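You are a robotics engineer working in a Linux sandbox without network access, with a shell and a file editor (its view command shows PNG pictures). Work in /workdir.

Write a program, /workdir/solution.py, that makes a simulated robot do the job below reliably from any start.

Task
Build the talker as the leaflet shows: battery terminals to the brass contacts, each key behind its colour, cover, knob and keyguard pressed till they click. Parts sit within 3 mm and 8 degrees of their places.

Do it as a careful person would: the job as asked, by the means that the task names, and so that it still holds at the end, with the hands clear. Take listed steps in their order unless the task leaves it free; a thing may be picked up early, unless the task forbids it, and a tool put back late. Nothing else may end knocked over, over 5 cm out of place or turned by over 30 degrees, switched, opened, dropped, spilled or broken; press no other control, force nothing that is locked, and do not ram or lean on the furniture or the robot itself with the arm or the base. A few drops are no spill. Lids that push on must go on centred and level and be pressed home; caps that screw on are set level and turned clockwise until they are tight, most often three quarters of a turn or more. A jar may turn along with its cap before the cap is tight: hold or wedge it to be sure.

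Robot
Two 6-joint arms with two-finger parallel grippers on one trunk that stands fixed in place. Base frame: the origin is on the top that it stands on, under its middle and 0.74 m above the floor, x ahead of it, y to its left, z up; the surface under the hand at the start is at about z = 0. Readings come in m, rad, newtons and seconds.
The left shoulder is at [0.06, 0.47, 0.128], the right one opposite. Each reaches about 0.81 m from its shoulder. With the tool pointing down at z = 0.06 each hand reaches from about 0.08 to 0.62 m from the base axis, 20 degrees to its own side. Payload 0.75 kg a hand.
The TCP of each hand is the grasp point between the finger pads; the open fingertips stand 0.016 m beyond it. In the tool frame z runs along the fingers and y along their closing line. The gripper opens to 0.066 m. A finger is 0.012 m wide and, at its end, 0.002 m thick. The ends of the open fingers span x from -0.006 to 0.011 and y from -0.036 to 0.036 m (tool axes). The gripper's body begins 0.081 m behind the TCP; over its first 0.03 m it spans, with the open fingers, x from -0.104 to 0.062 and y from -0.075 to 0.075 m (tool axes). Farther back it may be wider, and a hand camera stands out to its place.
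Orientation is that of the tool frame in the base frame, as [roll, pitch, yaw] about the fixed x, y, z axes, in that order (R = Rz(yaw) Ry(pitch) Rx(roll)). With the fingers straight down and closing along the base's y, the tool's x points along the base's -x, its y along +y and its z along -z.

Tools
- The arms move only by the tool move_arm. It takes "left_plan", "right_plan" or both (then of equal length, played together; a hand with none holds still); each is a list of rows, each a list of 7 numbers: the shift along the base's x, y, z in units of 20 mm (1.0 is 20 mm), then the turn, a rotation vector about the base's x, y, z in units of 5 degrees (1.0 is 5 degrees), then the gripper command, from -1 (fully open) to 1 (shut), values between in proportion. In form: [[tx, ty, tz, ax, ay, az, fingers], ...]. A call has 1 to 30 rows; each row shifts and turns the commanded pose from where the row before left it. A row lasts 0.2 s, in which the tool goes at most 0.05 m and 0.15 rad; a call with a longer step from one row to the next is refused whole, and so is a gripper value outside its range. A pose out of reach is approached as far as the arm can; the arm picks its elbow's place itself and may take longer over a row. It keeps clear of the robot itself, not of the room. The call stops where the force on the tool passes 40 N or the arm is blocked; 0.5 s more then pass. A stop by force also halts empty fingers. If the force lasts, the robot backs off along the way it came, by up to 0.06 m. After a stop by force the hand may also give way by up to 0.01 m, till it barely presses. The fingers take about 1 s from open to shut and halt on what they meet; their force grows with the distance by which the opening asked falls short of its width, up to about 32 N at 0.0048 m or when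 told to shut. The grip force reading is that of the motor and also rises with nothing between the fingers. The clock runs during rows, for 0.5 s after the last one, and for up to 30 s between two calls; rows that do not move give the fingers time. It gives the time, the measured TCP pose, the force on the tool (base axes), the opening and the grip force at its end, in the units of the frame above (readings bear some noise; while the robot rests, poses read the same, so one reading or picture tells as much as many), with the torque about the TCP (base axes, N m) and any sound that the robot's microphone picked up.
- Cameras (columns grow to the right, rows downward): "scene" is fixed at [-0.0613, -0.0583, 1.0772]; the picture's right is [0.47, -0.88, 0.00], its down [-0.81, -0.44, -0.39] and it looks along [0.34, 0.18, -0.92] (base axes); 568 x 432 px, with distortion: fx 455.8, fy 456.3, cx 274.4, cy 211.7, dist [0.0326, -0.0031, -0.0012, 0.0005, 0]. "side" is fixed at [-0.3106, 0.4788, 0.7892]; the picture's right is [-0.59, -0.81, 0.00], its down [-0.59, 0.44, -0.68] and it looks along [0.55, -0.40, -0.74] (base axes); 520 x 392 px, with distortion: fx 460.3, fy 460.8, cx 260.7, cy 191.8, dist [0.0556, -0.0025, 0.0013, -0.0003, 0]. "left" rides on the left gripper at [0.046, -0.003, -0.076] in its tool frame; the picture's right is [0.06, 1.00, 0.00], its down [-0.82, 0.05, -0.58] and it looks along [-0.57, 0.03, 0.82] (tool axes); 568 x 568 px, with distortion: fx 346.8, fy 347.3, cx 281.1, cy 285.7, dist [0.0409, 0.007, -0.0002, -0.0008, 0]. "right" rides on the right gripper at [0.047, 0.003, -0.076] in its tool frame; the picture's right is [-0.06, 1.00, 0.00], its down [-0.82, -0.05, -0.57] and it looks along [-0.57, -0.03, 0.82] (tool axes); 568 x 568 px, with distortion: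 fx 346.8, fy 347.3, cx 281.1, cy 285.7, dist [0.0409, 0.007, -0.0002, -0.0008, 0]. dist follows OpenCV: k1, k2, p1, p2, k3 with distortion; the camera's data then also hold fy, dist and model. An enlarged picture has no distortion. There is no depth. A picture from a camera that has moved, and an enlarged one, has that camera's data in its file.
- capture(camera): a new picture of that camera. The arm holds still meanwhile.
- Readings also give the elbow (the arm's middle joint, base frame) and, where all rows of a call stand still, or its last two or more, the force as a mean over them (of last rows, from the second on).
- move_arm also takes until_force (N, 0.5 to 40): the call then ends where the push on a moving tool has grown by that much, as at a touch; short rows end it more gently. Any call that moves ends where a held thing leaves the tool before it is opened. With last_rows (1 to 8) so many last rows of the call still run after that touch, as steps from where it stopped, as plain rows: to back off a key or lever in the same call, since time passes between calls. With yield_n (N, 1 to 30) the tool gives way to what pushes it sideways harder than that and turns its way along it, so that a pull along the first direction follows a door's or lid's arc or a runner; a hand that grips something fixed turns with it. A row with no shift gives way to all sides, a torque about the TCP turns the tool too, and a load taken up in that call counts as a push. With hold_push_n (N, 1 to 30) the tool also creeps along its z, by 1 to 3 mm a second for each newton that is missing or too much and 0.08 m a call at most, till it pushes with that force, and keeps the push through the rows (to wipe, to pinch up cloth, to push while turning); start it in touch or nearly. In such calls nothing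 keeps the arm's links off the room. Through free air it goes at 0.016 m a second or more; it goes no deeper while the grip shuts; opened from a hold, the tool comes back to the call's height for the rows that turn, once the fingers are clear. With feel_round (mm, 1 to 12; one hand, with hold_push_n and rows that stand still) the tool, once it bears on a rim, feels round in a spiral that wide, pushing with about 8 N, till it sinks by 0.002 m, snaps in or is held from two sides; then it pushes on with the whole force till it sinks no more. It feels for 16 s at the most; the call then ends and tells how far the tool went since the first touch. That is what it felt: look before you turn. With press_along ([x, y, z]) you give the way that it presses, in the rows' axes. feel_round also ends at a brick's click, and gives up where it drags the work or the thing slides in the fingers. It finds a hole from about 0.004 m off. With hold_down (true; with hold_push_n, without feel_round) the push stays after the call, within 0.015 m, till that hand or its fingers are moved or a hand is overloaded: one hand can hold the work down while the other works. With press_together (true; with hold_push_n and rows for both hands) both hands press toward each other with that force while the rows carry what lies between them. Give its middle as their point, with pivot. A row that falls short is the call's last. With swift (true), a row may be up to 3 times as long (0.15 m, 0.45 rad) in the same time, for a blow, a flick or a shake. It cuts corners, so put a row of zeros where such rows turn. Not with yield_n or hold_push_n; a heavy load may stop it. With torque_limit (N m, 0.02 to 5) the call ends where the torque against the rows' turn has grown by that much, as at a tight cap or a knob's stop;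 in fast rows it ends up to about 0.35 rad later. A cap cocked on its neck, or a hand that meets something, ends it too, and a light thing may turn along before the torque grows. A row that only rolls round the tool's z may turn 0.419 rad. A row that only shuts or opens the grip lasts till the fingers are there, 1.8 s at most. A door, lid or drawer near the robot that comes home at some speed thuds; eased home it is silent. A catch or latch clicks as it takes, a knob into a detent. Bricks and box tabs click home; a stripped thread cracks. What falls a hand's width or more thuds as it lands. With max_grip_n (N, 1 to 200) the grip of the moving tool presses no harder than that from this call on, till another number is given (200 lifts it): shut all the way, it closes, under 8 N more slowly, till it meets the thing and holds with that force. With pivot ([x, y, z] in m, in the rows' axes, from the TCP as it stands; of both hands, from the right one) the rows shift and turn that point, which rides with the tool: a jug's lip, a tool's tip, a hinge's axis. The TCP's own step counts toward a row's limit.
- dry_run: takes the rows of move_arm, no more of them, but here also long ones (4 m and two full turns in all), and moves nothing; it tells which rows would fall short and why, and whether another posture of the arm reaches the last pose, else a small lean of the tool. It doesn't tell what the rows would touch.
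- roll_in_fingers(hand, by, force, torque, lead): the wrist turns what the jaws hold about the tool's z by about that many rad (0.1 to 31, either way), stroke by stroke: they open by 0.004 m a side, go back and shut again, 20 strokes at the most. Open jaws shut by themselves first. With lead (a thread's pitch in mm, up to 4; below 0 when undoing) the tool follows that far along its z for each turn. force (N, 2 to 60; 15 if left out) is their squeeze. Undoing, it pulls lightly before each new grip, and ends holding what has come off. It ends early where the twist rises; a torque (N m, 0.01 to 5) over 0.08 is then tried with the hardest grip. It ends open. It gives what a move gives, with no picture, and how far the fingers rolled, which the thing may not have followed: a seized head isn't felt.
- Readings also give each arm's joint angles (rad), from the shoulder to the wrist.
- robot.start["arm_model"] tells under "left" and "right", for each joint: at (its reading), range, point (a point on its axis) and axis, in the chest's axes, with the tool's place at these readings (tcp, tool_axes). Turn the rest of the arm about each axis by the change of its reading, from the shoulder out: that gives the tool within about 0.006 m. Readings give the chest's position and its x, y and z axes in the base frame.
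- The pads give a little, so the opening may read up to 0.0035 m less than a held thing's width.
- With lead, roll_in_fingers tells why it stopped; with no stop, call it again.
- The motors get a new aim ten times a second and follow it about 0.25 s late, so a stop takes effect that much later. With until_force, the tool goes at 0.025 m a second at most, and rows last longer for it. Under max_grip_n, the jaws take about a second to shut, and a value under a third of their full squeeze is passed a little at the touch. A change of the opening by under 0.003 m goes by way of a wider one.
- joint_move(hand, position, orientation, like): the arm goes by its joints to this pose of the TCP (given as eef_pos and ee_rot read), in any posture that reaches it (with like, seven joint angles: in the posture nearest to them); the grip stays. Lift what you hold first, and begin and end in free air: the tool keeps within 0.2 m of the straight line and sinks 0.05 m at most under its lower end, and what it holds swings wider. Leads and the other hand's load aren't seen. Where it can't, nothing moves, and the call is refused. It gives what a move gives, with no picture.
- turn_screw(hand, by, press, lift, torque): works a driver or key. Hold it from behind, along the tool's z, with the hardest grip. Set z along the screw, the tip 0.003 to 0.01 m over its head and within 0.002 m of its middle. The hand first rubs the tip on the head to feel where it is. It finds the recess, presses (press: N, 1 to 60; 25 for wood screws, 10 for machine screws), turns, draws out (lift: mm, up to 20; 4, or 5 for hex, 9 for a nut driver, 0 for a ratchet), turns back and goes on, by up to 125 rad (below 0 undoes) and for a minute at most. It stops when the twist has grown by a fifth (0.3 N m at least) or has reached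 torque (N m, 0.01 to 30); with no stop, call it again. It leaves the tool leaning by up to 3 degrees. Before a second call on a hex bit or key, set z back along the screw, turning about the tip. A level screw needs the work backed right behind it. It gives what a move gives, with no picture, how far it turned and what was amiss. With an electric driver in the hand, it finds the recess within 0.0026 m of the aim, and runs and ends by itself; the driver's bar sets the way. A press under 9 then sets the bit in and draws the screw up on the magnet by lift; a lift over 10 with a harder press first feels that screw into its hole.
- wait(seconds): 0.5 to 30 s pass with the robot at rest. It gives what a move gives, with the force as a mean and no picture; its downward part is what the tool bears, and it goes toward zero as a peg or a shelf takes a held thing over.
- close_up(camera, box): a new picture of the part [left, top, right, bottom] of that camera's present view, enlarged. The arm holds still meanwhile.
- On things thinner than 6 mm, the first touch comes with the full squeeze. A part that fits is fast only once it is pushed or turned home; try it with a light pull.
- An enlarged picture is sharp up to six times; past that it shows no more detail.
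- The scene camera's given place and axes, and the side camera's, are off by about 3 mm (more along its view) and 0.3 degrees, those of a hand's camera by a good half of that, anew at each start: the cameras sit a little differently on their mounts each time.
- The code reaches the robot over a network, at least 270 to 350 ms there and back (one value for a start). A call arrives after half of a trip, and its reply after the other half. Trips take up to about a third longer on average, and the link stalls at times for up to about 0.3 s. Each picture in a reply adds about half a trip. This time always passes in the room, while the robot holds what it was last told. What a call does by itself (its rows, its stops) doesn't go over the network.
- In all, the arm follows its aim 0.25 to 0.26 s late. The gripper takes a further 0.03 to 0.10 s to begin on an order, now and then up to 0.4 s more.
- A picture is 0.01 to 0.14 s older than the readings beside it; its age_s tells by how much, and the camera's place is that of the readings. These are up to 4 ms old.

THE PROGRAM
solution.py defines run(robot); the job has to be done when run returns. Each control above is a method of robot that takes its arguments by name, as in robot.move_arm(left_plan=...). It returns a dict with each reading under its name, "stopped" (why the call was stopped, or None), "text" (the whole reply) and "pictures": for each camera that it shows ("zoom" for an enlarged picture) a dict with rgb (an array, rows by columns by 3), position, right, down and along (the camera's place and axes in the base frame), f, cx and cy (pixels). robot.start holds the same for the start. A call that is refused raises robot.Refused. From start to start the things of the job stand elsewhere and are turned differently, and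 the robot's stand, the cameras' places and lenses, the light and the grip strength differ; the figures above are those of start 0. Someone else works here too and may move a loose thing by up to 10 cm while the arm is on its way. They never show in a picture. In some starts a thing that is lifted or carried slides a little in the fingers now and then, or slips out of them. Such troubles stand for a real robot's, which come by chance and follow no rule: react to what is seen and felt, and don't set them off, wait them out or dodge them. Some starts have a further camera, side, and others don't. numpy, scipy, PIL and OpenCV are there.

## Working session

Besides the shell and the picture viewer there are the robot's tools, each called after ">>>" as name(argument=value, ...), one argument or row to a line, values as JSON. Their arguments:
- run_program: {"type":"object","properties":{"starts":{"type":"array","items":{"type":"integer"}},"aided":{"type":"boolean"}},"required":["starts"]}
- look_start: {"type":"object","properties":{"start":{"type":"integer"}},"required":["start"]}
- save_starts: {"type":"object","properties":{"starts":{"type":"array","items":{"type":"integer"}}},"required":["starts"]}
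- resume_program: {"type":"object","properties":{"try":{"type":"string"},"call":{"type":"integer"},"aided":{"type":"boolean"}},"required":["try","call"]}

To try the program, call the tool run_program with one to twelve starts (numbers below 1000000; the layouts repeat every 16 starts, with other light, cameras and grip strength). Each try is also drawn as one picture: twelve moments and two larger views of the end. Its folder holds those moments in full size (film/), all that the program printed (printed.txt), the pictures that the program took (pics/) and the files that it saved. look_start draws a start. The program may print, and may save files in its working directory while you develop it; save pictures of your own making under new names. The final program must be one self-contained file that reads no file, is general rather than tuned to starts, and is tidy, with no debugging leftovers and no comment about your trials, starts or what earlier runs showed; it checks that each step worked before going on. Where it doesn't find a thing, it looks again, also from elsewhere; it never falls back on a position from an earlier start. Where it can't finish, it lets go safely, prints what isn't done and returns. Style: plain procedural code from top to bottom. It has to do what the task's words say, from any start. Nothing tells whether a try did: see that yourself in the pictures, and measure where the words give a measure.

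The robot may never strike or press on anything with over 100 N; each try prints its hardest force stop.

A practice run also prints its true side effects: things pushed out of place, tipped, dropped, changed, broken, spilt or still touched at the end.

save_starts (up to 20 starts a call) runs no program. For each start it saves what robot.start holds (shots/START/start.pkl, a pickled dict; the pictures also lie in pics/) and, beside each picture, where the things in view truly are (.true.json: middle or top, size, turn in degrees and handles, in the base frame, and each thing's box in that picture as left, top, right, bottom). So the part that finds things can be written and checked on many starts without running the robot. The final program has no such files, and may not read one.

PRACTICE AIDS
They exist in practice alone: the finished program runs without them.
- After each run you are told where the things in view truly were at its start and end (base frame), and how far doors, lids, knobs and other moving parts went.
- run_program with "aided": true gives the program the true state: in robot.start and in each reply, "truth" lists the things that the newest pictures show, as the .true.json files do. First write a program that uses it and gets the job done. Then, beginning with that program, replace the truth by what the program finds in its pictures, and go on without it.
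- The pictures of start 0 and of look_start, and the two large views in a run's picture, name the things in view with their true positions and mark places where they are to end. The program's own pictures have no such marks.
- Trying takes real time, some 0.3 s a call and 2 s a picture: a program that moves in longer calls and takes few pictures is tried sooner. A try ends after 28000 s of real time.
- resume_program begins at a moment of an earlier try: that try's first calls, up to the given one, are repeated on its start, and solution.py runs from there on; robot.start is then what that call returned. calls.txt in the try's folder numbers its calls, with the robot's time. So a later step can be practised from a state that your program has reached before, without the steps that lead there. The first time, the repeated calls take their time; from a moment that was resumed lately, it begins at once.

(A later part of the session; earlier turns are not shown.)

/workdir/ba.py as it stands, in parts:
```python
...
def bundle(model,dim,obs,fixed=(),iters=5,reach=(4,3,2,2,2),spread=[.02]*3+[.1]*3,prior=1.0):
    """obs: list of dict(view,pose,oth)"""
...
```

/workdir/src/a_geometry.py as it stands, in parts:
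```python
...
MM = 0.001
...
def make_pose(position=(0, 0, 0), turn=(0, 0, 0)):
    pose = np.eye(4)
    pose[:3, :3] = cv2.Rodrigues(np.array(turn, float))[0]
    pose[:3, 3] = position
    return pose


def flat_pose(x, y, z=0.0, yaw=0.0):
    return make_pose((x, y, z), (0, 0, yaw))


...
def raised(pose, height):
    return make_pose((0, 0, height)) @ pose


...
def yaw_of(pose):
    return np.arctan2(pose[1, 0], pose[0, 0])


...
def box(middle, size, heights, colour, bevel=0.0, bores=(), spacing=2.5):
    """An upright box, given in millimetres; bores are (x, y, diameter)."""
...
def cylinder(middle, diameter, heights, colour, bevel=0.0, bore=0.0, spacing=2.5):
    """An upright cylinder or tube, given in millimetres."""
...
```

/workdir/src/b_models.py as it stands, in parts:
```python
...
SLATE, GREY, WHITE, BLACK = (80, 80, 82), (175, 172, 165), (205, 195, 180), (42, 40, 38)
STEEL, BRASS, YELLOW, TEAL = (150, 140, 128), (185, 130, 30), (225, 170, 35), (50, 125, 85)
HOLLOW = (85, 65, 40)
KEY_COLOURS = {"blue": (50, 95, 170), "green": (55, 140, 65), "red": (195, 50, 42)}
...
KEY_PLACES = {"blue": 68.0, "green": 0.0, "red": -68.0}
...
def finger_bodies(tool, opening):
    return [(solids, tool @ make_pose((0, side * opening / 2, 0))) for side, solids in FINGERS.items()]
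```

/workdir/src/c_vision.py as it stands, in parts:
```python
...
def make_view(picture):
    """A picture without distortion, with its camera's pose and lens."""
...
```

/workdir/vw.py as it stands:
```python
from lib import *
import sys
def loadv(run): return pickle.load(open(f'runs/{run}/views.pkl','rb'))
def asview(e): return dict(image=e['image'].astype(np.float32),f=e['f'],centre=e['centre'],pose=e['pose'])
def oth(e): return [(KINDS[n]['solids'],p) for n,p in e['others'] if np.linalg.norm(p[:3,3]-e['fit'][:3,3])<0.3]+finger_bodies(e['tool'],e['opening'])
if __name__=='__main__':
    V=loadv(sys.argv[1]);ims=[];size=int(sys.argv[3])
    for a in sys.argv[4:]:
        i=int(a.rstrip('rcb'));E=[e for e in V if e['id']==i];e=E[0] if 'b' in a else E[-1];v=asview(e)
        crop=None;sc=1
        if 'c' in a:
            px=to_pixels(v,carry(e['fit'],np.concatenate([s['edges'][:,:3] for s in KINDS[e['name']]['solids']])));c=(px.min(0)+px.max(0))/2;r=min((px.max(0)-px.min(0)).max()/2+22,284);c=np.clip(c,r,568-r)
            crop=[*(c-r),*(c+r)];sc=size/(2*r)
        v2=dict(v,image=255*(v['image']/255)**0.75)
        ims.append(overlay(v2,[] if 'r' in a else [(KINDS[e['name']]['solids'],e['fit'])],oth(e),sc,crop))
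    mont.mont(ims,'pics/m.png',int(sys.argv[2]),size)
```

View /workdir/pics/m.png

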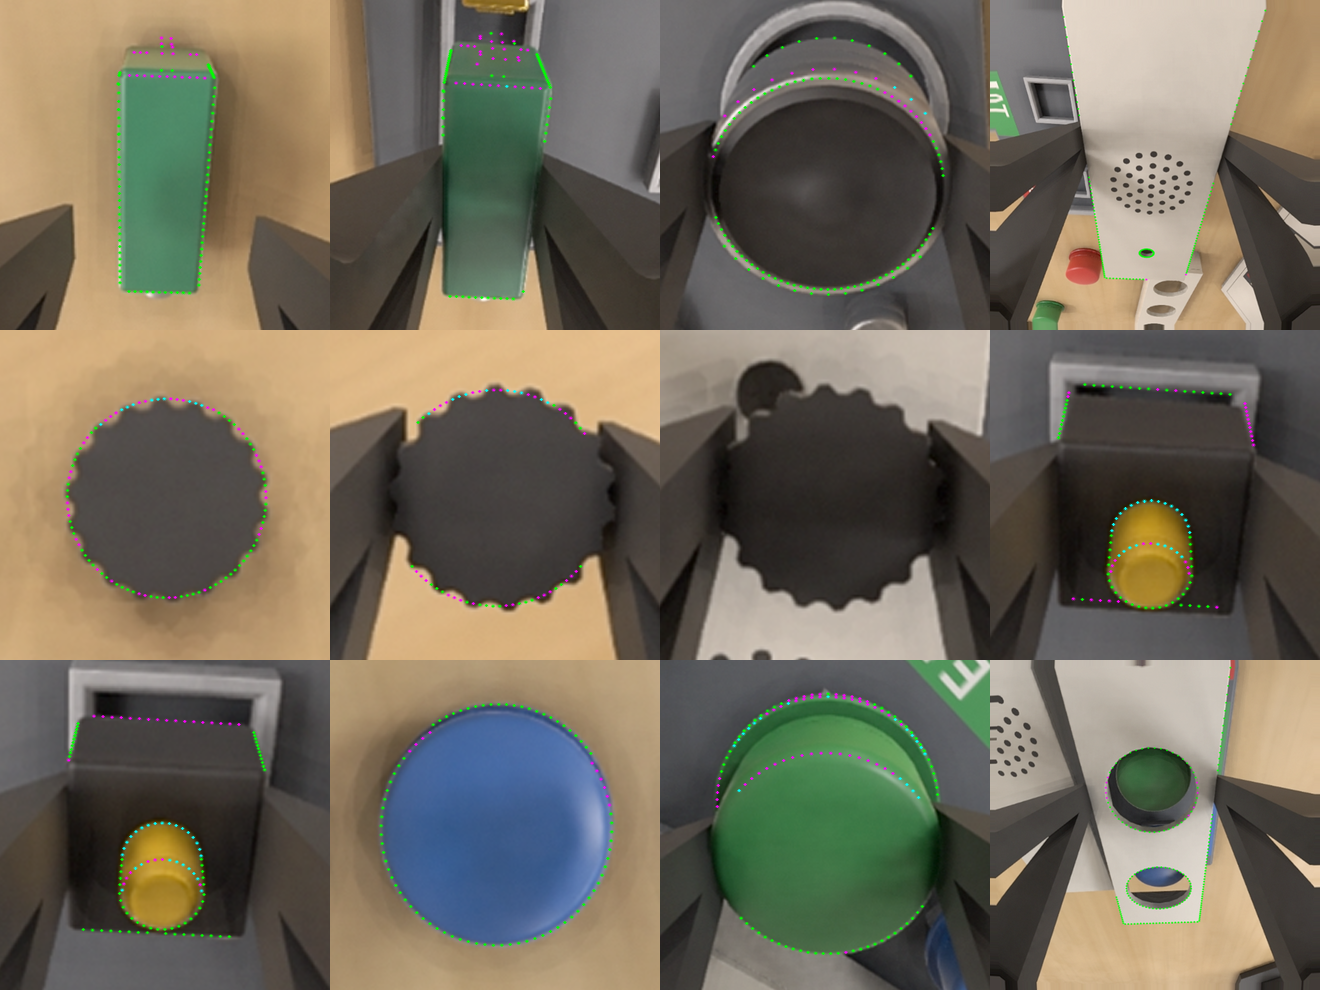

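```bash
cd /workdir && cat > ba3.py <<'E'
from vw import *
from ba import bundle
V=loadv('012_start3');V2=loadv('011_start3')
def obs(name,seat,ids=None):
    O=[]
    for e in V+V2:
        if name not in e['name'] or not e['ok'] or e['match']<0.7: continue
        p=e['fit'].copy();placed=e['mode']=='rest' and p[2,3]>0.001 and any(e is x for x in V)
        sp=[.003,.003,.003,.02,.02,.05] if e['mode']=='held' else [.003,.003,.003,.003,.003,.05]
        if placed:
            eye=e['pose'][:3,3];q=eye+(p[:3,3]-eye)*(seat*MM-eye[2])/(p[2,3]-eye[2]);p=flat_pose(*q,yaw_of(p));sp=[.003,.003,1e-6,1e-5,1e-5,.05]
        O.append(dict(view=asview(e),pose=p,oth=oth(e) if not placed else finger_bodies(e['tool'],e['opening'])+[(s,raised(q,0)) for s,q in oth(e)[:-2]],spread=sp,name=e['name']))
    print(name,len(O));return O
bundle(lambda d:[box((0,0),(d['w'],d['w']),(0,d['h']),BLACK,d['b'],spacing=1.2),cylinder((0,0),d['sd'],(d['h'],d['sh']),YELLOW,d['sb'],spacing=.8)],dict(w=22,h=16.5,b=.9,sd=9.15,sh=26,sb=1),obs('switch',6),iters=12,reach=(3,3,2))
bundle(lambda d:[cylinder((0,0),d['d'],(0,d['h']),STEEL,.3,spacing=3),cylinder((0,0),d['dd'],(d['h'],d['h']+.1),BLACK,spacing=1.2)],dict(d=40,h=20,dd=37.3),obs('speaker',6),iters=8,reach=(3,3,2))
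for c in ('red','blue'):
  bundle(lambda d:[cylinder((0,0),d['fd'],(0,d['fh']),KEY_COLOURS[c],d['fb'],spacing=1.5),cylinder((0,0),d['d'],(.5,d['h']),KEY_COLOURS[c],d['b'],spacing=1.5)],dict(fd=46,fh=2.5,fb=.5,d=39.6,h=26,b=2.6),obs(c+' key',24),iters=12,reach=(3,3,2))
bundle(lambda d:[box((0,0),(d['l'],d['w']),(0,34),WHITE,.3),cylinder((d['x'],0),d['d'],(34,34.1),BLACK,spacing=1)],dict(l=216,w=58,x=74,d=9),obs('cover',6),fixed=('l',),iters=6,reach=(3,3,2))
bundle(lambda d:[box((0,0),(d['l'],d['w']),(0,28),WHITE,.3)]+[cylinder((x,0),d['d'],(28,28.1),HOLLOW) for x in (-68,0,68)],dict(l=216,w=58,d=42),obs('keyguard',6),iters=6,reach=(3,3,2))
E
python3 ba3.py; python3 vw.py 012_start3 4 330 317rc 438rc 119rc 77b 163r 206r 456b 497r
```

```text
switch 31
0 0.949 0.229 0.46
11 0.957 0.171 0.0
w=21.64, h=15.96, b=0.83, sd=9.02, sh=25.18, sb=0.84
weak: ['b', 'sh', 'sb']
speaker 10
0 0.875 0.393 0.68
7 0.907 0.248 0.01
d=39.95, h=18.62, dd=37.07
weak: ['d', 'h']
red key 12
0 0.858 0.408 1.55
11 0.915 0.238 0.05
fd=46.56, fh=0.50, fb=-0.61, d=39.97, h=23.59, b=2.62
weak: ['fh', 'fb', 'd', 'h', 'b']
blue key 10
0 0.893 0.356 1.45
11 0.923 0.212 0.02
fd=46.32, fh=0.39, fb=-0.65, d=39.81, h=23.72, b=3.45
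weak: ['fd', 'fh', 'fb', 'd', 'h', 'b']
cover 9
0 0.949 0.207 0.49
5 0.958 0.122 0.01
l=216.00, w=58.14, x=73.67, d=9.54
weak: []
keyguard 9
0 0.943 0.265 0.25
5 0.949 0.203 0.0
l=216.26, w=58.09, d=42.15
weak: ['l']
```

View /workdir/pics/m.png

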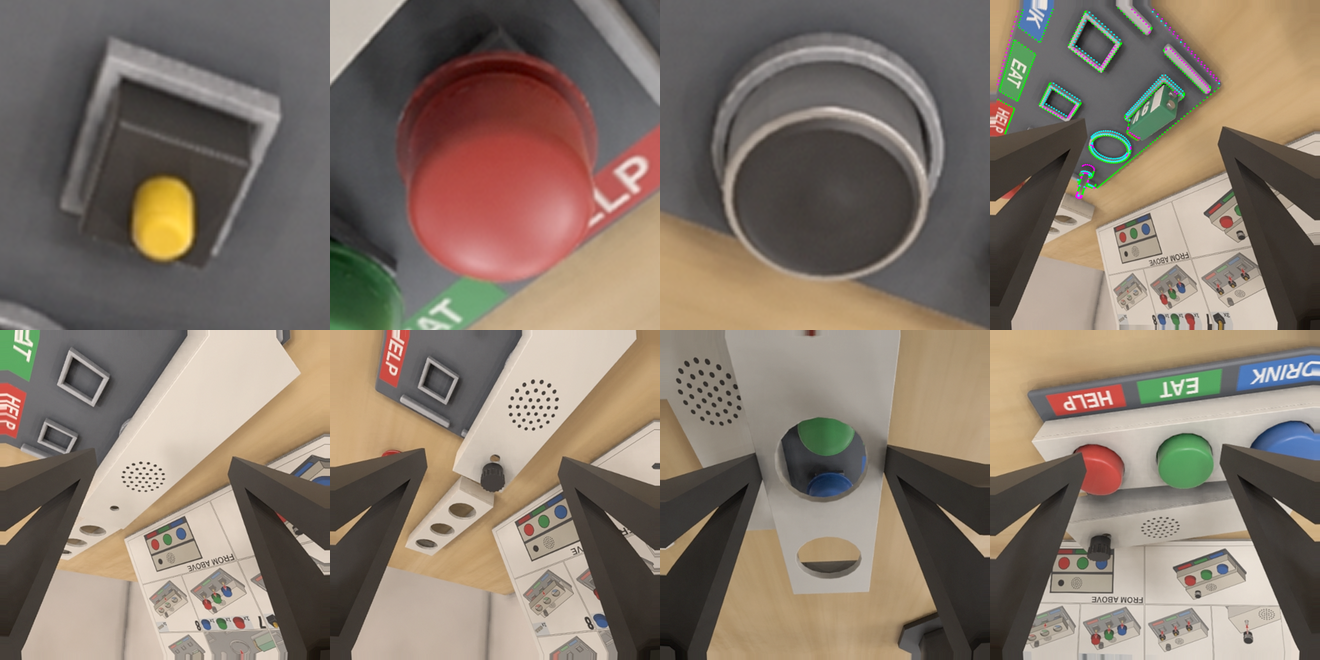

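```bash
cd /workdir && cat > ba4.py <<'E'
from vw import *
from ba import bundle
V=[e for e in loadv('012_start3') if e['name']=='base' and e['ok'] and e['id']<150]+[e for e in loadv('011_start3') if e['name']=='base'][::2]
def model(d):
    def fr(x,y,size,wall,top):
        w=[]
        for s in (-1,1):
            w.append(box((x+s*(size[0]-wall)/2,y),(wall,size[1]),(10,top),GREY,d['fb']));w.append(box((x,y+s*(size[1]-wall)/2),(size[0],wall),(10,top),GREY,d['fb']))
        return w
    S=[box((0,0),(d['px'],d['py']),(d['p0'],10),SLATE,d['pb'],spacing=4)]
    for c,y in KEY_PLACES.items():
        S.append(box((d['lx'],y),(d['lw'],d['ll']),(10.9,11),KEY_COLOURS[c]));S+=fr(d['fr'],y,(d['fs'],d['fs']),d['fw'],d['ft'])
    S+=fr(d['br'],d['by'],(d['bw'],d['bl']),d['bwall'],d['bt'])
    S.append(box((d['br'],d['cy']),(d['cw'],d['ct']),(18,d['ch']),BRASS,.8))
    S.append(cylinder((d['br'],d['ry']),d['rd'],(10,d['rt']),GREY,1.0,d['ri']))
    for dia,h in ((16,(10,d['s1'])),(9,(d['s1'],d['s2'])),(6,(d['s2'],d['s3']))): S.append(cylinder((d['br'],d['sy']),dia,h,STEEL,.5))
    return S+[box((x,y),(d['rl'],d['rw']),(8,d['rh']),GREY,d['rb']) for x in (d['fr'],d['br']) for y in (-d['ryy'],d['ryy'])]
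D=dict(px=149.8,py=223.5,p0=0.5,pb=2.5,lx=-63.7,lw=15.7,ll=57,fr=-23.8,fs=28.8,fw=2.8,ft=16.9,fb=1,br=42.3,by=58,bw=24.9,bl=55.7,bwall=3,bt=18.4,cy=30.8,cw=13,ct=3.5,ch=34.2,ry=-18,rd=47.4,rt=16.3,ri=41,s1=22.1,s2=40.6,s3=55,sy=-74,rl=50.6,rw=6,rh=17.2,rb=1.7,ryy=101.6)
O=[dict(view=asview(e),pose=raised(e['fit'],-5*MM),oth=oth(e)) for e in V]
F=pickle.load(open('fits5.pkl','rb'));Ls={s:pickle.load(open(f'runs/005_start{s}/log.pkl','rb'))[0] for s in range(3)}
O+=[dict(o,view=make_view(Ls[o['s']][o['i']]['pic']),pose=o['pose']@make_pose((0,0,-5*MM))) for o in F if o['h'] in('left','right')][::5]
d=bundle(model,D,O,iters=8,reach=(4,3,3,2))
E
python3 ba4.py; sed -i "s/obs('switch',6)/obs('switch',5)/;s/obs('speaker',6)/obs('speaker',5)/;s/key',24)/key',22.7)/" ba3.py; python3 ba3.py | grep = | head -4
```

```text
0 0.898 0.361 0.49
7 0.93 0.214 0.01
px=149.52, py=223.51, p0=2.51, pb=2.67, lx=-63.82, lw=15.68, ll=56.95, fr=-23.90, fs=28.83, fw=2.86, ft=16.73, fb=1.13, br=42.16, by=58.06, bw=24.84, bl=55.70, bwall=2.94, bt=18.39, cy=30.74, cw=13.21, ct=3.48, ch=34.10, ry=-17.98, rd=47.36, rt=16.16, ri=41.00, s1=21.92, s2=40.43, s3=54.62, sy=-74.10, rl=50.63, rw=5.98, rh=17.02, rb=1.54, ryy=101.64
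weak: ['rb']
w=21.78, h=16.06, b=0.84, sd=9.08, sh=25.35, sb=0.85
d=40.17, h=18.79, dd=37.30
fd=46.97, fh=0.52, fb=-0.60, d=40.33, h=23.86, b=2.75
fd=46.68, fh=0.39, fb=-0.65, d=40.13, h=23.92, b=3.52
```

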